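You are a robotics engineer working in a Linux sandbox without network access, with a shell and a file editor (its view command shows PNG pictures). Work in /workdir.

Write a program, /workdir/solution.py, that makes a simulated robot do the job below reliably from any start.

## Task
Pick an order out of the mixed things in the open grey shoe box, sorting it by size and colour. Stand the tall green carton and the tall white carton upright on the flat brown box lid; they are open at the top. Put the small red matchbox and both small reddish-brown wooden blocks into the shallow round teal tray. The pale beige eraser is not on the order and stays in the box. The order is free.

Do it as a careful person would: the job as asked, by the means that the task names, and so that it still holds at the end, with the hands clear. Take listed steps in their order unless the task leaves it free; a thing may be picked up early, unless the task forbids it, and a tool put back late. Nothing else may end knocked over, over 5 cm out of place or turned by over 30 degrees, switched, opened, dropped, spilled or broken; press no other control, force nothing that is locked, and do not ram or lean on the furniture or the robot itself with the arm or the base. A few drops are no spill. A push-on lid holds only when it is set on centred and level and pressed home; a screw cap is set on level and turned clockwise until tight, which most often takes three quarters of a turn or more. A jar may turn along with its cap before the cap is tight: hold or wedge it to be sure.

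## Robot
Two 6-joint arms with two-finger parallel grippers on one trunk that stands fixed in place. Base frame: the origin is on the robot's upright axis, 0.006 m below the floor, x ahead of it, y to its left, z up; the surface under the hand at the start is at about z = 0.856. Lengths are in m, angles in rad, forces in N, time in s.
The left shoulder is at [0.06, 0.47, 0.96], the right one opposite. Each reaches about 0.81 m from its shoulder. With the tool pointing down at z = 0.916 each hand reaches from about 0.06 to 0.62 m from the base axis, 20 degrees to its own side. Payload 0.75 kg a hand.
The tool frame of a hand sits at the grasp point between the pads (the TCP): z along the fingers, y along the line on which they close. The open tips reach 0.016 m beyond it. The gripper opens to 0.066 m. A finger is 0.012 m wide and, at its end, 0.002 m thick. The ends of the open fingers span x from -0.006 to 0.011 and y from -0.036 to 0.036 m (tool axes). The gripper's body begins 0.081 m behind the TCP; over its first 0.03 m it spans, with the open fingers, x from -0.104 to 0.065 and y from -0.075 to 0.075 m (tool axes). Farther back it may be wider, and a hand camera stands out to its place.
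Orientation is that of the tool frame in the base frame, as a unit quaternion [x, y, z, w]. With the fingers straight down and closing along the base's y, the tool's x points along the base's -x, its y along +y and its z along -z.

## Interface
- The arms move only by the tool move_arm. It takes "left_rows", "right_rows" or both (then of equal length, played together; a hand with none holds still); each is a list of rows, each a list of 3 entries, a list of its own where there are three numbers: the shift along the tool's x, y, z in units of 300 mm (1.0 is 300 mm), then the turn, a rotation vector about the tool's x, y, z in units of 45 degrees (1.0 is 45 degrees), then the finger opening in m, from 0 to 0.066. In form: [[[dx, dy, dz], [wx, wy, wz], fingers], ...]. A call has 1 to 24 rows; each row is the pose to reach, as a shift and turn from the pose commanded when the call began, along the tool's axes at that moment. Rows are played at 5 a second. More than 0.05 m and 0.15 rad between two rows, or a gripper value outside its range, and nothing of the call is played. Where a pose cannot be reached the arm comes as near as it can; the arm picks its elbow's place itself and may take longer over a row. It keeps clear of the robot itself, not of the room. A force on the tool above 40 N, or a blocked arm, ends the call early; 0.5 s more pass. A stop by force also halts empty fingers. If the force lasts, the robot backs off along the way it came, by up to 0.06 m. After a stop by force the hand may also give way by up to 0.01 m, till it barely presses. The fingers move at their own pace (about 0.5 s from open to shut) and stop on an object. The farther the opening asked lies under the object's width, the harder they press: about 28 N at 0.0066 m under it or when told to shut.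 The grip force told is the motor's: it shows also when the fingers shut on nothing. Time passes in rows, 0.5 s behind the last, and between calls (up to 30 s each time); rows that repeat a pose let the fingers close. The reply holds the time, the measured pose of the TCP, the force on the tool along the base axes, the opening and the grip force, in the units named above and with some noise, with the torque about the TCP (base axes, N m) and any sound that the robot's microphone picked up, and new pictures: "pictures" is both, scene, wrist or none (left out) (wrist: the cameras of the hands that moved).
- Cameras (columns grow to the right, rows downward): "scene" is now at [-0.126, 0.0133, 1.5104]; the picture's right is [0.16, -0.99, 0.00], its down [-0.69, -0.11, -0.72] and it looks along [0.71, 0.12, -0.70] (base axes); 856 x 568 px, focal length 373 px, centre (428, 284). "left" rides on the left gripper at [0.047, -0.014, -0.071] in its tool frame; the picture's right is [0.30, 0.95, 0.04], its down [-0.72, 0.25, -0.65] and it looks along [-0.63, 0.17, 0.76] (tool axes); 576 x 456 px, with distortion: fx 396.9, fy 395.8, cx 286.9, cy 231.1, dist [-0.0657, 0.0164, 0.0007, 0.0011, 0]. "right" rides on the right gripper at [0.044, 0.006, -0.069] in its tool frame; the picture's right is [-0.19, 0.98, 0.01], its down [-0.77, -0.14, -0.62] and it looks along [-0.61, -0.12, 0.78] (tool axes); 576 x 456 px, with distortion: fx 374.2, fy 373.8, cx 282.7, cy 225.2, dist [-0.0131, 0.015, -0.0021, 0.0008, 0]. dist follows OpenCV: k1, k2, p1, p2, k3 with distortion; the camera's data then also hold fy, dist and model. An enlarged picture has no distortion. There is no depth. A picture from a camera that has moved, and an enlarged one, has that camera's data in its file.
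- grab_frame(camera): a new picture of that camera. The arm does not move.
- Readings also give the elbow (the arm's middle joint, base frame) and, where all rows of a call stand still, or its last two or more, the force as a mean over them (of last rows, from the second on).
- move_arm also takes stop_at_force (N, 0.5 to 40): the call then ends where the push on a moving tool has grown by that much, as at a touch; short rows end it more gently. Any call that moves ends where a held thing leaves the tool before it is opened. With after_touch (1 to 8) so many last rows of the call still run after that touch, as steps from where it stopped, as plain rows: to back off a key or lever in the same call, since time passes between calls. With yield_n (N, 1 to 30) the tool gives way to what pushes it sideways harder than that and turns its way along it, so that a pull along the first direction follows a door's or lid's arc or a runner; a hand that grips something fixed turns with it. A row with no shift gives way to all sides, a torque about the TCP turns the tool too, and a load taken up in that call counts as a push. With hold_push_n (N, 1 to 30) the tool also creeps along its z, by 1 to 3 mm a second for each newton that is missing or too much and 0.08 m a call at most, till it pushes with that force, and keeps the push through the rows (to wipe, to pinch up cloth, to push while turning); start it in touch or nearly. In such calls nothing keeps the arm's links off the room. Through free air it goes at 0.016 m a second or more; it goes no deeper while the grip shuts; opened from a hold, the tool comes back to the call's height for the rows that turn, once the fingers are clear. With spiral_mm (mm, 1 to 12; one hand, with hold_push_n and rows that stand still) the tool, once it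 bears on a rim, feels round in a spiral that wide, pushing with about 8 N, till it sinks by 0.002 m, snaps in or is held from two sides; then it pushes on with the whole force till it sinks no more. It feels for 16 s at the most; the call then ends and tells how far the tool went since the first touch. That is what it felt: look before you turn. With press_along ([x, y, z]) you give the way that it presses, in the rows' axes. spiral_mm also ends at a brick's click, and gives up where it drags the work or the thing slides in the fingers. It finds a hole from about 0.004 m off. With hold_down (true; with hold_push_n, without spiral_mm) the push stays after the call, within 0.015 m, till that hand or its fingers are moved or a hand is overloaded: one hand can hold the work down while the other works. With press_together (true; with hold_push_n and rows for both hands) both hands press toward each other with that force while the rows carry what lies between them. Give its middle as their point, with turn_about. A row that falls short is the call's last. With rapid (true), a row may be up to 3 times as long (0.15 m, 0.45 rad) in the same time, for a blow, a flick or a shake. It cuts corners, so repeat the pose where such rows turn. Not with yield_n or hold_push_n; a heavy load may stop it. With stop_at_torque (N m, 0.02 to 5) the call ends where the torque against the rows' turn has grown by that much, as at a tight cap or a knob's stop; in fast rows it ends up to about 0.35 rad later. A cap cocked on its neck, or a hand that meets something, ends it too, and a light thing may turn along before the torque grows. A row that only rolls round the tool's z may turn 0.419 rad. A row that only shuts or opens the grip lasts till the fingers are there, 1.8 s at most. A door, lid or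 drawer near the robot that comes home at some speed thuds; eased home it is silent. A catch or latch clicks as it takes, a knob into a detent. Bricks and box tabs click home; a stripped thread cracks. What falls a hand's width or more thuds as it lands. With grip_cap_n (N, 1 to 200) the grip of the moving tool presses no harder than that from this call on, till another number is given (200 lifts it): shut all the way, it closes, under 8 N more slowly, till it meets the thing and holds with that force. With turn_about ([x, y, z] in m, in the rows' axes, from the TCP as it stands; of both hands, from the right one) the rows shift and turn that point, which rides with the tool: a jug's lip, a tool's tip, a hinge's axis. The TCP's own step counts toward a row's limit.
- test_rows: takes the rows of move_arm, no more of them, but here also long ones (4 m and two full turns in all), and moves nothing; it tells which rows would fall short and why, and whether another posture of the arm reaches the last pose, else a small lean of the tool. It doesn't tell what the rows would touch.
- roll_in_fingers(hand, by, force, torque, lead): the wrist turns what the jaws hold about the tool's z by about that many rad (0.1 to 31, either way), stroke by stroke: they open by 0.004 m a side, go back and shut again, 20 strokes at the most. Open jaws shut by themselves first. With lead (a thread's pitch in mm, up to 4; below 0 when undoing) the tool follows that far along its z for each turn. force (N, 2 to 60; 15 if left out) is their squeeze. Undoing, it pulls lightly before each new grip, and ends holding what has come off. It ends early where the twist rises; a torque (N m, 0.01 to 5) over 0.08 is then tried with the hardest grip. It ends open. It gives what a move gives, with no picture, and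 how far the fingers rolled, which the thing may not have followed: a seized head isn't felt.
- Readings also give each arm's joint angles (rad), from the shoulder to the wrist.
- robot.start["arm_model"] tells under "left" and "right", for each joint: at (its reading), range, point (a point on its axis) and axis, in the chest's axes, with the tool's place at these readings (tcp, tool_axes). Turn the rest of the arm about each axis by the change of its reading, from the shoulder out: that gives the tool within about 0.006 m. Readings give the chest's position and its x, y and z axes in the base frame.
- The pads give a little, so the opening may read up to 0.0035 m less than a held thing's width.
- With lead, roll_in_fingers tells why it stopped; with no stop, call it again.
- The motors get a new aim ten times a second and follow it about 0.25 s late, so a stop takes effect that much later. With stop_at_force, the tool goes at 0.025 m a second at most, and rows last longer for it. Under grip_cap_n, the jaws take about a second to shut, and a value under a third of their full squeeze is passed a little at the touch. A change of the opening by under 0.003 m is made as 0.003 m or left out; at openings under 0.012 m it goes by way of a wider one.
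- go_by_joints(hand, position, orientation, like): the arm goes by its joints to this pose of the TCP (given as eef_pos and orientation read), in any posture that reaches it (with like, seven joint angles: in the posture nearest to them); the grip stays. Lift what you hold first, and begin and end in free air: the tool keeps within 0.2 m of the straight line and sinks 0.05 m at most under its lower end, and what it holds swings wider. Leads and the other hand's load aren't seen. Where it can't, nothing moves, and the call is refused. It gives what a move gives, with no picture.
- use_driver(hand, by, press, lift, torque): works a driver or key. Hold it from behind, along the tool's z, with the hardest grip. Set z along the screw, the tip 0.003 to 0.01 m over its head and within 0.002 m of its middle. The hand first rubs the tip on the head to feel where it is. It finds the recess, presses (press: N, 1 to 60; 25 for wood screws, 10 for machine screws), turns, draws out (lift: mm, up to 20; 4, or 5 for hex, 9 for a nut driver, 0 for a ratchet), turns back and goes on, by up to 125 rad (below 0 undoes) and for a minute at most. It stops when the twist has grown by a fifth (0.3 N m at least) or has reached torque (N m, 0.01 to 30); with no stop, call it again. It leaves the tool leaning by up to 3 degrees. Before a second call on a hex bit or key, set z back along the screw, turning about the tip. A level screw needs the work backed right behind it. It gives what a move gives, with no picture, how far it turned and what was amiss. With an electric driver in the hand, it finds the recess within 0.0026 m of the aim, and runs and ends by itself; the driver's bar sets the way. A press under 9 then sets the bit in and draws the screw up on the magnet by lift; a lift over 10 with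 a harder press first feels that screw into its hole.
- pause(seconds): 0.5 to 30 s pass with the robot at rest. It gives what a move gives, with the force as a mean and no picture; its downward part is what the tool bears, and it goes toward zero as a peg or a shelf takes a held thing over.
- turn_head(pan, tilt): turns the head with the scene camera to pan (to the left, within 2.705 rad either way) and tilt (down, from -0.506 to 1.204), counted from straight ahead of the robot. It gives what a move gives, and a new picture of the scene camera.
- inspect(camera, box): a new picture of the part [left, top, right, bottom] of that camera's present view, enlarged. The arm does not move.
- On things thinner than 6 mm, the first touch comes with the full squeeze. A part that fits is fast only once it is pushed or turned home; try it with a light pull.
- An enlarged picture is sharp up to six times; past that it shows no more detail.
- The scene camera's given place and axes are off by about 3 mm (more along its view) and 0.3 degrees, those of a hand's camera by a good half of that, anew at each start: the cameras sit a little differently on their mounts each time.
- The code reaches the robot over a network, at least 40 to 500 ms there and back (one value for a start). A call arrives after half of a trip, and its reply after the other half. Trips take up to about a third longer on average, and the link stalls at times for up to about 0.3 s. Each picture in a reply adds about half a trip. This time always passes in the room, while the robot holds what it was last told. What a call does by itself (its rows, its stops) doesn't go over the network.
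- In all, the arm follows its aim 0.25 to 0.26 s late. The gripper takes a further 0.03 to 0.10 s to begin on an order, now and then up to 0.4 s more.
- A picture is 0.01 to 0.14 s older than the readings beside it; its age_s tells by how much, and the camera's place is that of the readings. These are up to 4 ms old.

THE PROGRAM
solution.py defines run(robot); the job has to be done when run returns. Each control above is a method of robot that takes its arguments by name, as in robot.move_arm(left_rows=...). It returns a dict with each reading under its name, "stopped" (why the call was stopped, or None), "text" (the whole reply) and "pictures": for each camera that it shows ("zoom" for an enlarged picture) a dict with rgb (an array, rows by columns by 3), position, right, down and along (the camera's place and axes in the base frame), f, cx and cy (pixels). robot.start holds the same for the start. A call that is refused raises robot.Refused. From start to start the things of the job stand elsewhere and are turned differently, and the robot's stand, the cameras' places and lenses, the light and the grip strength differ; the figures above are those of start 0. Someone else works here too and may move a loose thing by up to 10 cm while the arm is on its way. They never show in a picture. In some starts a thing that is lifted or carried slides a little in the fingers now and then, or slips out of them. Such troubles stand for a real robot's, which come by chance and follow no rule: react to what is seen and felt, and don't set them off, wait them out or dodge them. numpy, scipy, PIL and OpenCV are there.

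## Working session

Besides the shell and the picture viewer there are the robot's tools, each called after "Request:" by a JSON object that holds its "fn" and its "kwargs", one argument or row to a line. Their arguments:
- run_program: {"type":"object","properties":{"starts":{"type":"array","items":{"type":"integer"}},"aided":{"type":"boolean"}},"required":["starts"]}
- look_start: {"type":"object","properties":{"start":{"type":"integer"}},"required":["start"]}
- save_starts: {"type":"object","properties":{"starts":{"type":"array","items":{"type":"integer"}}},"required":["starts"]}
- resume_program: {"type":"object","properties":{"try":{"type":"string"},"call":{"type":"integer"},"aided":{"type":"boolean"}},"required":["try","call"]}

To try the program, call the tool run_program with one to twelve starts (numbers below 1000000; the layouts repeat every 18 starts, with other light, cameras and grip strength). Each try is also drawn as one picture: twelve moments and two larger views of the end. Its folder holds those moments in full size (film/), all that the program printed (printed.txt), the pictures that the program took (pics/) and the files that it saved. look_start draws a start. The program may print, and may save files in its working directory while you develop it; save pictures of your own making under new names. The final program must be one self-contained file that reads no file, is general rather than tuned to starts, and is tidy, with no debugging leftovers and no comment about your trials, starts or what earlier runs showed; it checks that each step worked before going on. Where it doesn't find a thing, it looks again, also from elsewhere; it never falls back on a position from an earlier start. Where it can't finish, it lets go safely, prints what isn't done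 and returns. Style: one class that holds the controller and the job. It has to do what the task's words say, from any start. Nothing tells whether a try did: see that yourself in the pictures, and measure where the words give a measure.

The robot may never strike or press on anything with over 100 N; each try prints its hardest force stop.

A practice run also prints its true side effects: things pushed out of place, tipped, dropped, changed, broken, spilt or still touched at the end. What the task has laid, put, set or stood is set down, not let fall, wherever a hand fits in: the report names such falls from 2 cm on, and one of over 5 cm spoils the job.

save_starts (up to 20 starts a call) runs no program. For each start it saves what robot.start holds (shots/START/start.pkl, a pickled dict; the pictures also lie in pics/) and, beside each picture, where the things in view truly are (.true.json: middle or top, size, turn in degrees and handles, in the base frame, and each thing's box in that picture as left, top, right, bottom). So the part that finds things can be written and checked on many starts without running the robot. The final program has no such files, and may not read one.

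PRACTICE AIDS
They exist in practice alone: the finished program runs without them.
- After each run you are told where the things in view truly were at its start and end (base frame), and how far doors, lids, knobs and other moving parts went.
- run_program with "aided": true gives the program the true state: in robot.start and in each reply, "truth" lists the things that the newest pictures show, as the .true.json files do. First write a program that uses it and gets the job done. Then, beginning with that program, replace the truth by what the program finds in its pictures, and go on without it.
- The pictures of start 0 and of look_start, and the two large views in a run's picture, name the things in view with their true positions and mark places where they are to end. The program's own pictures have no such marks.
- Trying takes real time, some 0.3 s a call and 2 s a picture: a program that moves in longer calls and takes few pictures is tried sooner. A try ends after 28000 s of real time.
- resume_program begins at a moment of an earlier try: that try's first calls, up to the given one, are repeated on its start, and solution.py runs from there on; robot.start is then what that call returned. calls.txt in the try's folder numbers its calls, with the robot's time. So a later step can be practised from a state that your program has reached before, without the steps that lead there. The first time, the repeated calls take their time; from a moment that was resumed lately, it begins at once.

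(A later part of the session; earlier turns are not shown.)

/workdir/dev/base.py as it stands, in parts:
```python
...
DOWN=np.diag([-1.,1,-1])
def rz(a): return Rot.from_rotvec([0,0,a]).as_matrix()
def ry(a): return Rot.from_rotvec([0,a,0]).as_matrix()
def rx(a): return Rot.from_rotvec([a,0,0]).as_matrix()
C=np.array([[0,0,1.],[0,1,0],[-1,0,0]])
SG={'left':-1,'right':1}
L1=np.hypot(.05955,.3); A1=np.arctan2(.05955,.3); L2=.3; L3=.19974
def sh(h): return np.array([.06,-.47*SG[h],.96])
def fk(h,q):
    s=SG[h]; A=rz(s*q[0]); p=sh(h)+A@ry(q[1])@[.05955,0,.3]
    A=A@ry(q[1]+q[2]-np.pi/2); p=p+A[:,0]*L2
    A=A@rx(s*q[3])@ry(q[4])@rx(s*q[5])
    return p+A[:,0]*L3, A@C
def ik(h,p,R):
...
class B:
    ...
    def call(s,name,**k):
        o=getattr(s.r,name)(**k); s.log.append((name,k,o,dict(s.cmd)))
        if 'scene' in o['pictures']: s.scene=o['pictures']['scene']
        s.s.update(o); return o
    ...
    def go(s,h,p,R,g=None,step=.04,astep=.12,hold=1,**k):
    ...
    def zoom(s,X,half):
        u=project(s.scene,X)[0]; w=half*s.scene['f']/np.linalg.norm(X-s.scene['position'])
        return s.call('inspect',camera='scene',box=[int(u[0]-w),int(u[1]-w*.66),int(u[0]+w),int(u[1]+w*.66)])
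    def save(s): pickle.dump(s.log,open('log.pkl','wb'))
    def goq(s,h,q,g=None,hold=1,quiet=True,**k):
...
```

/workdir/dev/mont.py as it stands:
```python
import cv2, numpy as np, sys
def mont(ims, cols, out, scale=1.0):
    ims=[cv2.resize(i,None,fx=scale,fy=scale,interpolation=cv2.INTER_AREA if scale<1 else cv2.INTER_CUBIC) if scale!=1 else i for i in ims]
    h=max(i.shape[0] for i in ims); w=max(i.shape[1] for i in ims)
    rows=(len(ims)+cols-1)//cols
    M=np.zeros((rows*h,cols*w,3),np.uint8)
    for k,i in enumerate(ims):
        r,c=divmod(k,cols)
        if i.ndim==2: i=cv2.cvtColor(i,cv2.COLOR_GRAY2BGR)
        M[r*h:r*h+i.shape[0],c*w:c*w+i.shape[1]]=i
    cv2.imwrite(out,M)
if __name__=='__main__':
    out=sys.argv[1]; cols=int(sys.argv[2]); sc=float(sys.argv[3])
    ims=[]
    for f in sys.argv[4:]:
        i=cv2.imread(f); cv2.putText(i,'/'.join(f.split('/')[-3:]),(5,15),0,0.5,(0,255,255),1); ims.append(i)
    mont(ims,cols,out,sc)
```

View /workdir/view/a.png

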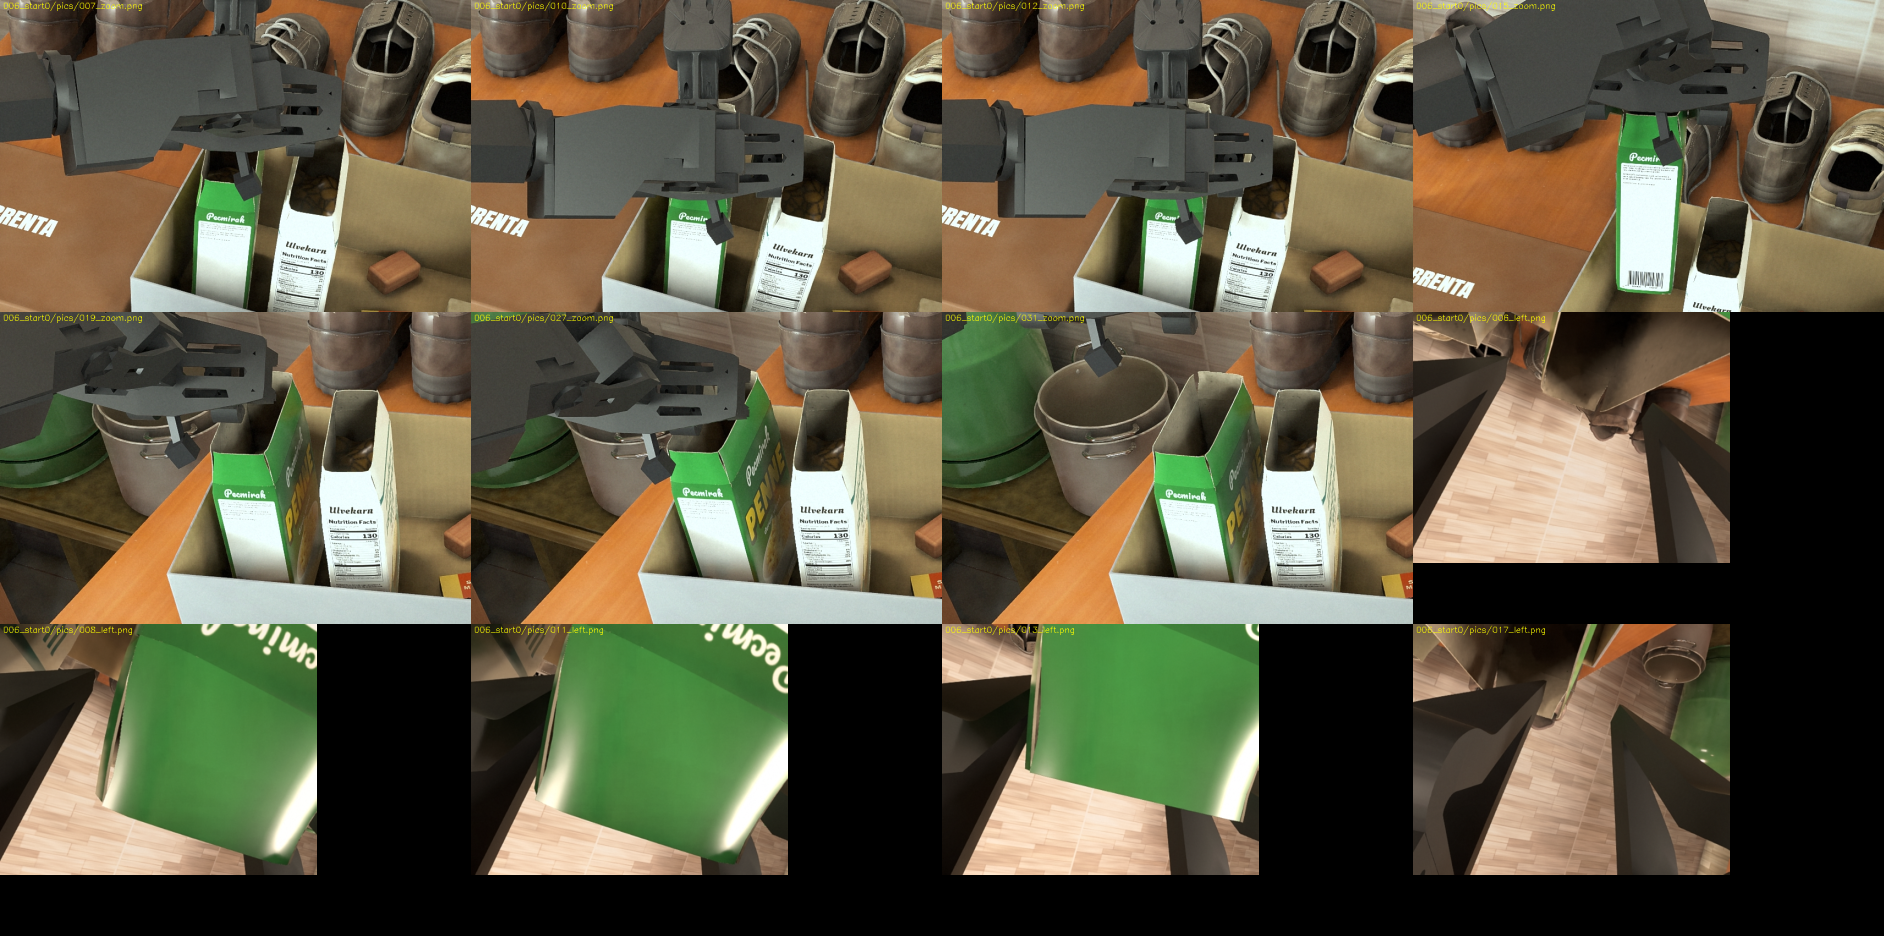

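```bash
cd /workdir && cat dev/base.py > solution.py; cat >> solution.py <<'E'
def run(robot):
    b=B(robot)
    def pose(h,p,tilt,yaw=0,side=0):
        d=np.array(p)-sh(h); a=np.arctan2(d[1],d[0])
        return ik(h,p,rz(a)@rx(side)@ry(-tilt)@rz(yaw-a)@DOWN)
    def goby(h,p,R):
        b.cmd[h]=(np.array(p),R); b.call('go_by_joints',hand=h,position=list(p),orientation=list(Rot.from_matrix(R).as_quat()),like=list(np.insert(ik(h,p,R),2,0)))
    b.goq('right',pose('right',[.3,-.5,1.15],.3))
    b.goq('left',pose('left',[.3,.45,1.18],.3))
    # side view from the right hand
    R=rz(np.pi/2-.1)@ry(-.75)@DOWN
    goby('right',[.40,-.14,1.06],R)
    b.call('turn_head',pan=0.3,tilt=0.8)
    h='left'
    for n,cap,dy,tilt,off in (('pasta box',200,.06,.5,0),('fragrant rice box',14,-.06,.8,-.035)):
        o=b.T[n]; yaw=np.radians((o['yaw']+90)%180-90); p=np.array(o['centre'])+rz(yaw)@[off,0,0]; p[2]=o['foot_top_z'][1]-.032
        R=rz(yaw)@ry(-tilt)@DOWN
        goby(h,p+[0,0,.09],R)
        b.go(h,p+[0,0,.065],R,pictures='wrist')
        b.go(h,p,R,step=.01); b.call('grab_frame',camera='right')
        b.go(h,p+[0,0,.06],R,step=.015,hold=5)
        b.go(h,p+[0,0,.02],R,step=.015,hold=5)
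        b.go(h,p,R,step=.01)
        b.go(h,p,R,g=0,hold=8,grip_cap_n=cap); b.call('grab_frame',camera='right')
        b.go(h,p+[0,0,.06],R,step=.015,hold=5); b.call('grab_frame',camera='right')
        b.go(h,p+[0,0,.02],R,step=.015,hold=5)
        b.go(h,p+[0,0,.18],R,step=.015); b.call('grab_frame',camera='right')
        print([t for t in b.s['truth'] if t['name']==n])
        t=np.array(b.T['box lid']['centre'])+[off,dy,0]; t[2]=p[2]+.032
        b.go(h,[t[0],t[1],p[2]+.18],R,step=.02)
        b.go(h,t+[0,0,.03],R,step=.015,pictures='scene')
        for dz in (.02,.01,.005,0,-.005):
            b.go(h,t+[0,0,dz],R,hold=2,pictures='scene'); print([(t['foot_top_z'],t['tilt']) for t in b.s['truth'] if t['name']==n])
        b.go(h,t+[0,0,dz],R,g=.066,hold=5)
        b.go(h,t+[0,0,.1],R,step=.015)
    b.call('grab_frame',camera='scene')
    b.save()
E
```

```text
(no output)
```

Request:
{"fn": "run_program", "kwargs": {
  "starts": [15],
  "aided": true
}}

```text
start 15: the program ran to its end; ended at 99 s after 51 calls; force stops 0; side effects: none; picture: runs/007_start15/film.png
truly, at the start (base frame, m): pasta box middle [0.406, 0.18, 0.957], turned -171.0 degrees; box lid middle [0.378, 0.394, 0.868], turned -87.0 degrees; fragrant rice box middle [0.4, 0.097, 0.943], turned 5.0 degrees; matchbox middle [0.35, 0.017, 0.861], turned 93.0 degrees; teal lid top [0.436, -0.362, 0.854], turned -115.0 degrees; cedar block middle [0.461, 0.022, 0.863], turned -68.0 degrees; cedar block middle [0.403, 0.026, 0.863], turned -84.0 degrees; shoe box middle [0.403, 0.06, 0.91], turned -87.0 degrees; suede eraser middle [0.455, -0.057, 0.864], turned -87.0 degrees; left table drawer middle [0.451, 0.241, 0.75], slid to 0.0 (shut 0.0, open 0.32);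 lace end middle [0.721, 0.515, 0.922]; left sneaker's shoelace middle [0.663, 0.145, 0.878]; lace end middle [0.756, 0.408, 0.922]; left eyelet flap middle [0.749, 0.264, 0.917], turned to -0.6 degrees (shut 0.0, open 95.0); lace end middle [0.752, 0.455, 0.922]; tub lid middle [0.436, -0.362, 0.86], turned -115.0 degrees
truly, at the end (base frame, m): pasta box middle [0.385, 0.446, 0.987], turned -172.0 degrees; box lid middle [0.378, 0.394, 0.868], turned -87.0 degrees; fragrant rice box middle [0.318, 0.332, 0.974], turned 4.0 degrees; matchbox middle [0.347, 0.017, 0.861], turned 94.0 degrees; teal lid top [0.436, -0.362, 0.854], turned -115.0 degrees; cedar block middle [0.458, 0.023, 0.863], turned -67.0 degrees; cedar block middle [0.4, 0.026, 0.863], turned -83.0 degrees; suede eraser middle [0.452, -0.056, 0.864], turned -86.0 degrees; shoe box middle [0.399, 0.061, 0.91], turned -86.0 degrees; tub lid middle [0.436, -0.362, 0.86], turned -115.0 degrees; serving spoon middle [0.623, -0.289, 0.916], turned -85.0 degrees; drinking glass middle [0.699, -0.19, 0.905], turned -87.0 degrees; steel bowl middle [0.708, -0.31, 0.976], turned -87.0 degrees; lace end middle [0.692, -0.001, 0.906]; shoe tongue middle [0.716, 0.02, 0.944], turned to -1.1 degrees (shut 0.0, open 60.0); right table drawer middle [0.487, -0.359, 0.75], slid to 0.0 (shut 0.0, open 0.32)
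truly, parts that move: left table drawer slides from 0 (shut) to 320 (open) mm: 0 at the start, 0 to 0 on the way, 0 at the end; left eyelet flap turns from 0 (shut) to 95 (open) degrees: -0.6 at the start, -0.6 to -0.6 on the way, -0.6 at the end; shoe tongue turns from 0 (shut) to 60 (open) degrees: -0.3 at the start, -1.1 to -0.3 on the way, -1.1 at the end; right table drawer slides from 0 (shut) to 320 (open) mm: 0 at the start, 0 to 0 on the way, 0 at the end
err [-2.4 -0.1 -3.5] [0.1  0.67 0.16] F [-9.5, -0.1, -10.1] g 0.0655 0.1 None []
29 left t 56.8 [0.3651 0.0956 1.0633] err [-0.   1.7 -1.7] [0.47 0.53 0.31] F [0.4, -1.1, 5.8] g 0.0655 0.0 None []
30 left t 59.3 [0.3651 0.0949 0.9982] err [-0.   1.  -1.8] [0.47 0.53 0.31] F [0.0, -1.2, 5.9] g 0.0655 0.0 None []
32 left t 62.5 [0.3661 0.0926 1.0362] err [  1.   -1.3 -23.8] [2.85 1.21 0.21] F [1.5, -2.4, -8.5] g 0.0655 0.0 None []
33 left t 64.9 [0.3655 0.0943 1.0133] err [ 0.4  0.4 -6.7] [1.13 0.66 0.22] F [2.6, -5.9, 4.5] g 0.0655 0.1 None []
34 left t 66.5 [0.365  0.0953 0.9981] err [-0.1  1.4 -1.9] [0.48 0.38 0.31] F [1.1, -1.4, 5.5] g 0.0655 0.0 None []
35 left t 69.9 [0.3647 0.0933 0.9973] err [-0.4 -0.6 -2.7] [ 0.19  0.26 -0.18] F [-3.0, 7.3, 0.9] g 0.0496 11.8 None []
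37 left t 73.1 [0.3636 0.0916 1.029 ] err [ -1.5  -2.3 -31. ] [3.01 2.09 0.05] F [0.5, 1.3, -13.5] g 0.0493 10.7 None []
39 left t 75.9 [0.3662 0.0944 1.022 ] err [1.1 0.5 2. ] [ 0.74 -0.44 -0.22] F [0.2, -6.9, 12.9] g 0.0493 11.7 None []
40 left t 79.1 [0.3639 0.0918 1.1662] err [ -1.2  -2.1 -13.8] [ 1.23  1.29 -0.1 ] F [-8.3, 20.2, -18.7] g 0.0493 11.6 None []
[{'name': 'fragrant rice box', 'centre': [0.382, 0.095, 1.105], 'size': [0.12, 0.05, 0.178], 'yaw': 3.0, 'tilt': 24, 'foot_top_z': [0.999, 1.21]}]
42 left t 83.1 [0.346  0.3281 1.1654] err [  3.   -5.9 -14.6] [1.5  2.32 0.03] F [7.4, -11.9, 3.2] g 0.0493 11.5 None []
43 left t 85.7 [0.3421 0.3335 1.0517] err [ -0.9  -0.5 -10.3] [0.97 1.79 0.17] F [7.1, -8.3, 3.2] g 0.0493 11.3 None []
44 left t 87.2 [0.3431 0.3327 1.0512] err [ 0.1 -1.3 -0.8] [ 0.74  0.18 -0.58] F [4.4, -6.8, 11.7] g 0.0493 11.5 None []
[([0.885, 1.097], 25)]
45 left t 88.8 [0.3438 0.3316 1.0479] err [ 0.8 -2.4  5.9] [ 0.14 -0.72 -0.85] F [1.3, -7.5, 16.7] g 0.0498 11.7 None []
[([0.885, 1.096], 25)]
46 left t 90.3 [0.3436 0.3315 1.0445] err [ 0.6 -2.5  7.5] [-0.25 -0.99 -0.77] F [0.9, -6.5, 16.6] g 0.0498 12.7 None []
[([0.885, 1.096], 24)]
47 left t 91.8 [0.3437 0.3311 1.0419] err [ 0.7 -2.9  9.9] [-0.56 -1.26 -0.9 ] F [-0.8, -4.7, 18.4] g 0.0498 12.6 None []
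[([0.885, 1.096], 23)]
48 left t 93.4 [0.3436 0.3307 1.0387] err [ 0.6 -3.3 11.7] [-0.91 -1.53 -0.93] F [-3.9, -1.2, 19.0] g 0.05 13.3 None []
[([0.885, 1.095], 23)]
49 left t 95.7 [0.3418 0.3331 1.0275] err [-1.2 -0.9  0.5] [-0.2  -0.12 -0.11] F [-3.6, 1.3, 8.4] g 0.0659 0.0 None []
50 left t 98.3 [0.3438 0.3321 1.1208] err [  0.8  -1.9 -11.2] [ 0.98  1.17 -0.08] F [1.7, -1.7, -7.5] g 0.0659 0.1 None []
```

```bash
cd /workdir && cut -c1-200 runs/007_start15/printed.txt | head -22; python3 dev/mont.py view/a.png 4 0.8 $(ls runs/007_start15/pics/*right.png | tail -8)
```

```text
6 left t 12.6 [0.4065 0.1801 1.0876] err [ 0.5  0.1 -5.4] [ 0.6   0.96 -0.07] F [4.1, -4.9, 6.0] g 0.0659 0.1 None []
7 left t 15.1 [0.4057 0.1814 1.0277] err [-0.3  1.4 -0.3] [ 0.05  0.55 -0.1 ] F [0.8, -0.8, 5.8] g 0.0659 0.1 None []
9 left t 18.3 [0.4061 0.1807 1.0779] err [  0.1   0.7 -10.1] [0.92 0.87 0.13] F [-5.4, 7.9, -8.1] g 0.0659 0.1 None []
10 left t 20.7 [0.406  0.18   1.0436] err [ 0.   0.  -4.4] [ 0.38  0.58 -0.01] F [2.8, -3.1, 6.2] g 0.0659 0.1 None []
11 left t 22.3 [0.4052 0.1811 1.0273] err [-0.8  1.1 -0.7] [0.12 0.33 0.15] F [1.1, -0.8, 6.2] g 0.0659 0.0 None []
12 left t 25.1 [0.4053 0.1801 1.0275] err [-0.7  0.1 -0.5] [0.13 0.2  0.16] F [-8.6, 8.6, 0.9] g 0.0508 29.9 None []
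14 left t 28.3 [0.4043 0.1797 1.0721] err [ -1.7  -0.3 -15.9] [1.44 1.61 0.16] F [-8.4, 9.9, -13.9] g 0.0506 29.6 None []
16 left t 31.1 [0.4033 0.1799 1.0384] err [-2.7 -0.1 -9.6] [0.87 1.45 0.13] F [2.3, -2.5, 1.3] g 0.0506 29.4 None []
17 left t 34.2 [0.4051 0.1765 1.1972] err [ -0.9  -3.5 -10.8] [ 0.83  1.34 -0.12] F [-14.9, 16.8, -23.0] g 0.0506 29.9 None []
[{'name': 'pasta box', 'centre': [0.408, 0.177, 1.128], 'size': [0.117, 0.054, 0.206], 'yaw': -174.0, 'tilt': 0, 'foot_top_z': [1.024, 1.231]}]
19 left t 38.5 [0.3848 0.4528 1.1922] err [  6.8  -1.2 -15.8] [0.51 2.84 0.18] F [14.2, -4.6, 7.2] g 0.0506 29.2 None []
20 left t 41.0 [0.3799 0.4537 1.0757] err [  1.9  -0.3 -14.3] [0.39 2.95 0.16] F [14.3, -1.1, 1.6] g 0.0506 29.3 None []
21 left t 42.6 [0.3792 0.4531 1.0665] err [  1.2  -0.9 -13.5] [0.4  2.84 0.16] F [13.5, -1.1, 1.0] g 0.0506 29.3 None []
[([0.896, 1.105], 2)]
22 left t 44.1 [0.3782 0.453  1.0562] err [  0.2  -1.  -13.8] [0.31 2.94 0.02] F [14.4, -2.4, 1.3] g 0.0506 30.0 None []
[([0.886, 1.094], 2)]
23 left t 45.7 [0.3787 0.4532 1.0552] err [ 0.7 -0.8 -9.8] [0.38 2.   0.02] F [13.6, -2.4, 4.5] g 0.0506 29.5 None []
[([0.885, 1.093], 2)]
24 left t 47.2 [0.3792 0.4533 1.0547] err [ 1.2 -0.7 -5.3] [ 0.31  1.16 -0.37] F [12.8, -1.4, 8.5] g 0.0506 29.1 None []
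[([0.885, 1.092], 2)]
25 left t 48.7 [0.3796 0.4538 1.0544] err [ 1.6 -0.2 -0.6] [ 0.37  0.46 -0.37] F [9.1, -1.8, 11.6] g 0.0506 29.6 None []
[([0.885, 1.092], 2)]
```

View /workdir/view/a.png

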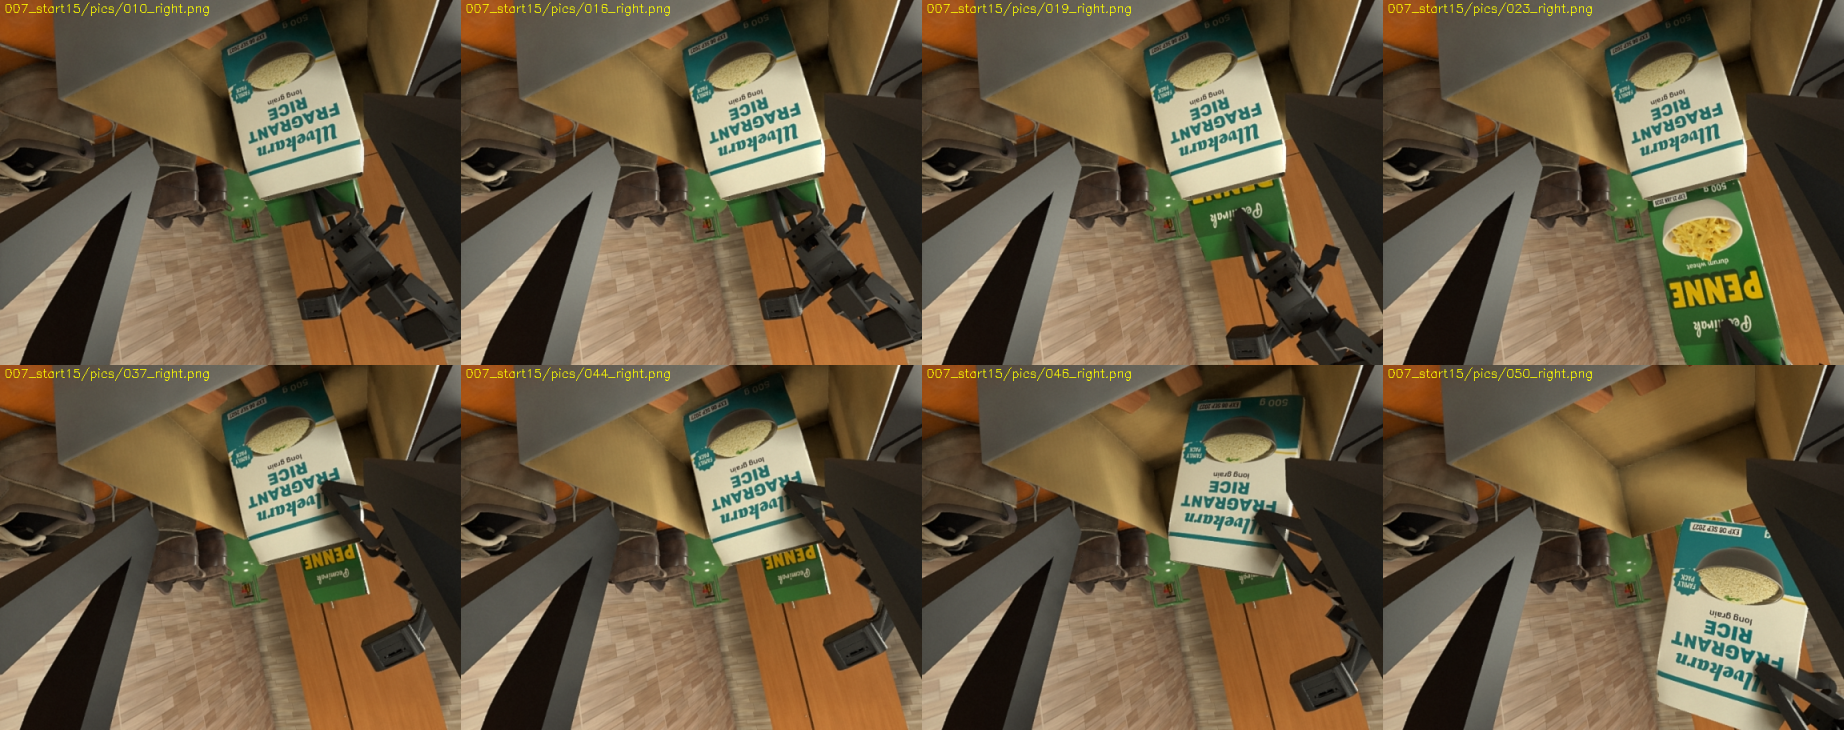

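```bash
cd /workdir
cat > dev/plan0.py <<'E'
import sys,json,itertools; sys.path.insert(0,'dev')
from base import *
def slab(lo,hi,step=.01):
    g=np.stack(np.meshgrid(*[np.linspace(a,b,int(np.ceil((b-a)/step))+1) for a,b in zip(lo,hi)],indexing='ij'),-1).reshape(-1,3)
    on=(np.isclose(g,lo)|np.isclose(g,hi))
    return g[(on.sum(1)>1)|np.isclose(g[:,2],hi[2])]
def hand(h,g):
    t,u,v=[a.ravel() for a in np.meshgrid(np.linspace(0,1,9),[-1,0,1],[0,1])]
    f=np.c_[.003*(1-t)+u*(.006+.027*t),g/2+v*(.003+.026*t)+(1-v)*.002*t,.016-.063*t]
    f=np.r_[f,slab([-.024,g/2+.004,-.073],[.024,g/2+.029,-.055],.016)]
    return np.r_[f,f*[1,-1,1],slab([-.027,-.075,-.098],[.025,.075,-.073],.0125),slab([.043,.015*SG[h]-.012,-.09],[.067,.015*SG[h]+.012,-.068],.0125),slab([-.104,-.022,-.137],[-.03,.022,-.096],.015),slab([-.04,-.04,-.22],[.04,.04,-.135],.027)]
def iks(h,P,R):
    s=SG[h]; w=P-L3*R[:,:,2]-sh(h); a=np.arctan2(w[:,1],w[:,0]); r=np.hypot(w[:,0],w[:,1]); d=np.linalg.norm(w,axis=1)
    bend=np.arccos(np.clip((d*d-L1*L1-L2*L2)/(2*L1*L2),-1,1))
    q1=np.arctan2(r,w[:,2])-np.arctan2(L2*np.sin(bend),L1+L2*np.cos(bend))-A1; q2=bend+A1
    M=Rot.from_euler('ZY',np.c_[a,q1+q2-np.pi/2]).inv().as_matrix()@R@C.T
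    q4=np.arccos(np.clip(M[:,0,0],-1,1)); q3=np.arctan2(M[:,1,0],-M[:,2,0]); q5=np.arctan2(M[:,0,1],M[:,0,2])
    return d,(q4<2.15)&(abs(q5)<2.95)&(q1<1.2)&(q4>.2)
def dist(X,obs):
    D=np.full(X.shape[:-2],1.)
    for c,yaw,half in obs:
        q=abs((X-c)@rz(yaw))-half
        D=np.minimum(D,(np.linalg.norm(np.maximum(q,0),axis=-1)+np.minimum(q.max(-1),0)).min(-1))
    return D
def walls(b):
    c=np.array(b['centre']); y=np.radians(b['yaw']+90)
    return [(c+rz(y)@[s*.1085,0,0],y,np.array([.002,.16,.0605])) for s in(1,-1)]+[(c+rz(y)@[0,s*.1585,0],y,np.array([.11,.002,.0605])) for s in(1,-1)]
def ob(o): return (np.array(o['centre']),np.radians(o['yaw']),np.array(o['size'])/2)
def things(s):
    T=[]
    for c in ('scene','right','left'):
        for o in json.load(open(f'/workdir/shots/{s%18}/pics/000_{c}.true.json'))['things']:
            if not any(t['name']==o['name'] and t.get('centre')==o.get('centre') for t in T): T.append(o)
    return T
if __name__=='__main__':
  for s in range(18):
    T=things(s); box=[o for o in T if o['name']=='shoe box'][0]; er=[o for o in T if o['name']=='suede eraser'][0]
    for o in T:
        if o['name'] not in ('matchbox','cedar block'): continue
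        loc=rz(-np.radians(box['yaw']+90))@(np.array(o['centre'])-box['centre'])
        out=f"{s:2d} {o['name'][:5]} {(loc[:2]*1000).round()} {(o['yaw']-box['yaw'])%180-90:4.0f}"
        for long in (0,1):
            G=np.array(list(itertools.product((0,180),(-24,-12,0,12,24),range(-40,41,8),range(-20,21,5))),float)
            R=Rot.from_euler('ZXY',np.c_[o['yaw']+90*long+G[:,0]+G[:,1],G[:,3],-G[:,2]],degrees=True).as_matrix()@DOWN
            w=o['size'][1-long]; g=min(.066,w+.018); H=hand('right',g)
            X=H@R.transpose(0,2,1); P=np.array(o['centre'])-R@[.003,0,.01]; P[:,2]=o['foot_top_z'][0]+.002-X[:,:,2].min(1)
            d,ok=iks('right',P,R); ok&=d<.59
            G,R,X,P,d=G[ok],R[ok],X[ok],P[ok],d[ok]
            if not len(G): out+=' | none'; continue
            cl=dist(X+P[:,None],walls(box)+[ob(er)])
            sc=np.minimum(cl,.012)*1000-(G[:,1]/12)**2-(G[:,2]/25)**2-(G[:,3]*w/.03/8)**2
            i=sc.argmax(); out+=f' | {sc[i]:5.1f} cl {cl[i]*1000:3.0f} d {d[i]:.3f} {G[i]}'
            if sc[i]>8 and not long: out=None; break
        if out: print(out)
E
time python3 dev/plan0.py
```

```text
 0 cedar [ 80. -37.]  -36 |   6.0 cl  13 d 0.585 [  0.  24. -32.  -5.] |  -2.8 cl  -2 d 0.566 [180.   0.  24.   0.]
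 0 cedar [-45. -41.]  -87 |   7.5 cl  12 d 0.578 [ 0. 12. 16. 15.] |   9.7 cl  20 d 0.581 [  0. -12.  16.  -5.]
 1 cedar [-51. -52.]   84 |   6.1 cl  11 d 0.571 [  0. -12. -24.  15.] |  11.6 cl  17 d 0.501 [ 0.  0. 16.  0.]
 2 cedar [ 71. -49.]  -89 |  -1.4 cl  -1 d 0.494 [180.   0.  -8.  -5.] |   3.5 cl   7 d 0.426 [180.  12.  24.  -5.]
 2 cedar [-55. -39.]   89 |   3.7 cl  12 d 0.537 [  0. -24. -40.  10.] |  11.6 cl  17 d 0.445 [ 0.  0. 16.  0.]
 3 cedar [ 73. -32.]  -80 |  -1.5 cl  -1 d 0.488 [ 0.  0. -8.  0.] |  10.6 cl  12 d 0.465 [  0. -12.  16.   0.]
 3 cedar [-56. -47.]   78 |   6.1 cl  13 d 0.516 [  0. -12.  32. -15.] |  11.6 cl  12 d 0.435 [  0.   0. -16.   0.]
 5 match [ 71. -52.]   37 |   7.6 cl  11 d 0.448 [180.   0.  32. -10.] |   1.9 cl   5 d 0.546 [180.  12. -40.   0.]
 5 cedar [-49. -57.]  -67 |   7.3 cl  14 d 0.509 [ 0. 12. 16. 15.] |  11.6 cl  16 d 0.517 [ 0.  0. 16.  0.]
 6 match [-55. -41.]  -90 |   3.5 cl  14 d 0.529 [  0. -12. -16.  20.] |  11.6 cl  17 d 0.483 [ 0.  0. 16.  0.]
 6 cedar [ 73. -29.]  -86 |  -1.7 cl  -2 d 0.546 [0. 0. 0. 0.] |  11.1 cl  15 d 0.478 [ 0.  0. 24.  0.]
 7 cedar [ 72. -47.]  -72 |   1.7 cl   9 d 0.485 [  0.  24. -40.  -5.] |   6.1 cl   8 d 0.419 [180.   0.  24.  -5.]
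 7 cedar [-51. -50.]  -82 |   5.6 cl  14 d 0.436 [ 0.  0.  8. 20.] |  11.6 cl  17 d 0.440 [ 0.  0. 16.  0.]
 8 match [-52. -34.]   84 |   4.7 cl  11 d 0.582 [ 0.  0.  0. 20.] |  11.6 cl  18 d 0.571 [ 0.  0. 16.  0.]
 8 cedar [ 76. -19.]  -51 |   3.6 cl  11 d 0.586 [  0.  24. -32. -10.] |   6.4 cl  13 d 0.545 [180. -24.  32.   0.]
 9 match [-55. -41.]  -90 |   4.8 cl  13 d 0.554 [ 0. 12. 16. 20.] |  11.6 cl  16 d 0.563 [ 0.  0. 16.  0.]
10 cedar [-59. -49.]   82 |   5.1 cl  12 d 0.536 [  0. -12. -16.  20.] |  11.6 cl  16 d 0.487 [ 0.  0. 16.  0.]
11 match [-56. -59.]  -86 |   4.3 cl  12 d 0.446 [180.  12.  16.  20.] |  11.6 cl  17 d 0.446 [180.   0.  16.   0.]
12 cedar [-56. -55.]   86 |   3.7 cl  14 d 0.523 [  0. -24. -40.  10.] |  11.6 cl  16 d 0.423 [ 0.  0. 16.  0.]
13 cedar [ 54. -31.]  -76 |   0.8 cl  12 d 0.590 [180.  24.   8.  20.] |   9.4 cl  13 d 0.573 [180. -12.  32.   0.]
13 cedar [-57. -61.]   89 |   0.6 cl   2 d 0.587 [180.   0.   0.  10.] |   9.3 cl  11 d 0.589 [180. -12.  16.   0.]
14 match [-58. -30.]   77 |   6.1 cl  13 d 0.516 [  0. -12. -32.  15.] |  11.6 cl  16 d 0.425 [ 0.  0. 16.  0.]
15 match [-55. -40.]  -90 |   4.6 cl  14 d 0.574 [ 0. 12. 24. 20.] |   9.5 cl  17 d 0.584 [  0. -12.  16.  -5.]
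15 cedar [ 56. -41.]  -71 |   4.2 cl  12 d 0.588 [180.  12.  -8. -20.] |   5.4 cl  12 d 0.577 [  0.  12.  24. -10.]
16 cedar [-55. -64.]  -90 |   4.3 cl  13 d 0.521 [  0. -12.  16. -20.] |  11.6 cl  17 d 0.479 [180.   0.  16.   0.]
17 cedar [ 69. -51.]   72 |   2.8 cl  12 d 0.325 [  0. -24.  32. -15.] |   3.6 cl   6 d 0.411 [  0.   0. -24.   5.]
real	0m9.465s
user	0m8.751s
sys	0m0.759s
```

```bash
cd /workdir
cat dev/base.py > solution.py; cat >> solution.py <<'E'
N={'right':14,'left':10}
def run(robot):
    b=B(robot)
    rng=np.random.default_rng(int(robot.start['pictures']['left']['f']*10))
    def pose(h,p,tilt,roll=0,side=0):
        d=np.array(p)-sh(h); a=np.arctan2(d[1],d[0])
        return ik(h,p,rz(a)@rx(side)@ry(-tilt)@rz(roll)@DOWN)
    def goby(h,p,R):
        b.cmd[h]=(np.array(p),R); b.call('go_by_joints',hand=h,position=list(p),orientation=list(Rot.from_matrix(R).as_quat()),like=list(np.insert(ik(h,p,R),2,0)))
    park={h:pose(h,[.33,-.47*SG[h],1.18],.5,-1.5*SG[h]) for h in SG}
    cam={}
    for h in SG:
        p,R=b.pose(h); c=robot.start['pictures'][h]; cam[h]=(R.T@(c['position']-p),R.T@c['along'])
        p[2]=1.18; d=p-sh(h)
        b.goq(h,pose(h,p,.6,-np.arctan2(d[1],d[0]))); b.goq(h,park[h]); goby(h,*fk(h,park[h]))
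    b.call('turn_head',pan=-0.05,tilt=0.85)
    c=np.array(b.T['shoe box']['centre'])
    b.zoom(np.array([.39,-.05,.88]),.72)
    b.zoom(c+[0,0,.03],.27)
    b.zoom(np.array(b.T['pasta box']['centre'])+[0,-.04,.04],.17)
    for h in SG:
        n=0
        while n<N[h]:
            p=c+[rng.uniform(-.12,.08),rng.uniform(-.2,0) if h=='right' else rng.uniform(.05,.25),rng.uniform(.19 if h=='right' else .21,.28)]
            if h=='right' and p[1]<c[1]-.06 and rng.random()<.4: p[2]-=.07
            q=pose(h,p,rng.uniform(0,1.),rng.uniform(-2.9,.8)*SG[h],rng.uniform(-.6,.6))
            if q is None or q[2]<.65: continue
            R=fk(h,q)[1]; o=p+R@cam[h][0]; a=R@cam[h][1]
            hit=o+a*(c[2]-o[2])/a[2]-c
            if a[2]>-.8 or np.linalg.norm(hit[:2]-[0,-.04 if h=='right' else .1])>.06: continue
            b.goq(h,q,hold=3,pictures='wrist'); n+=1
        b.goq(h,park[h])
    b.save()
E
cp solution.py dev/collect.py
```

```text
(no output)
```

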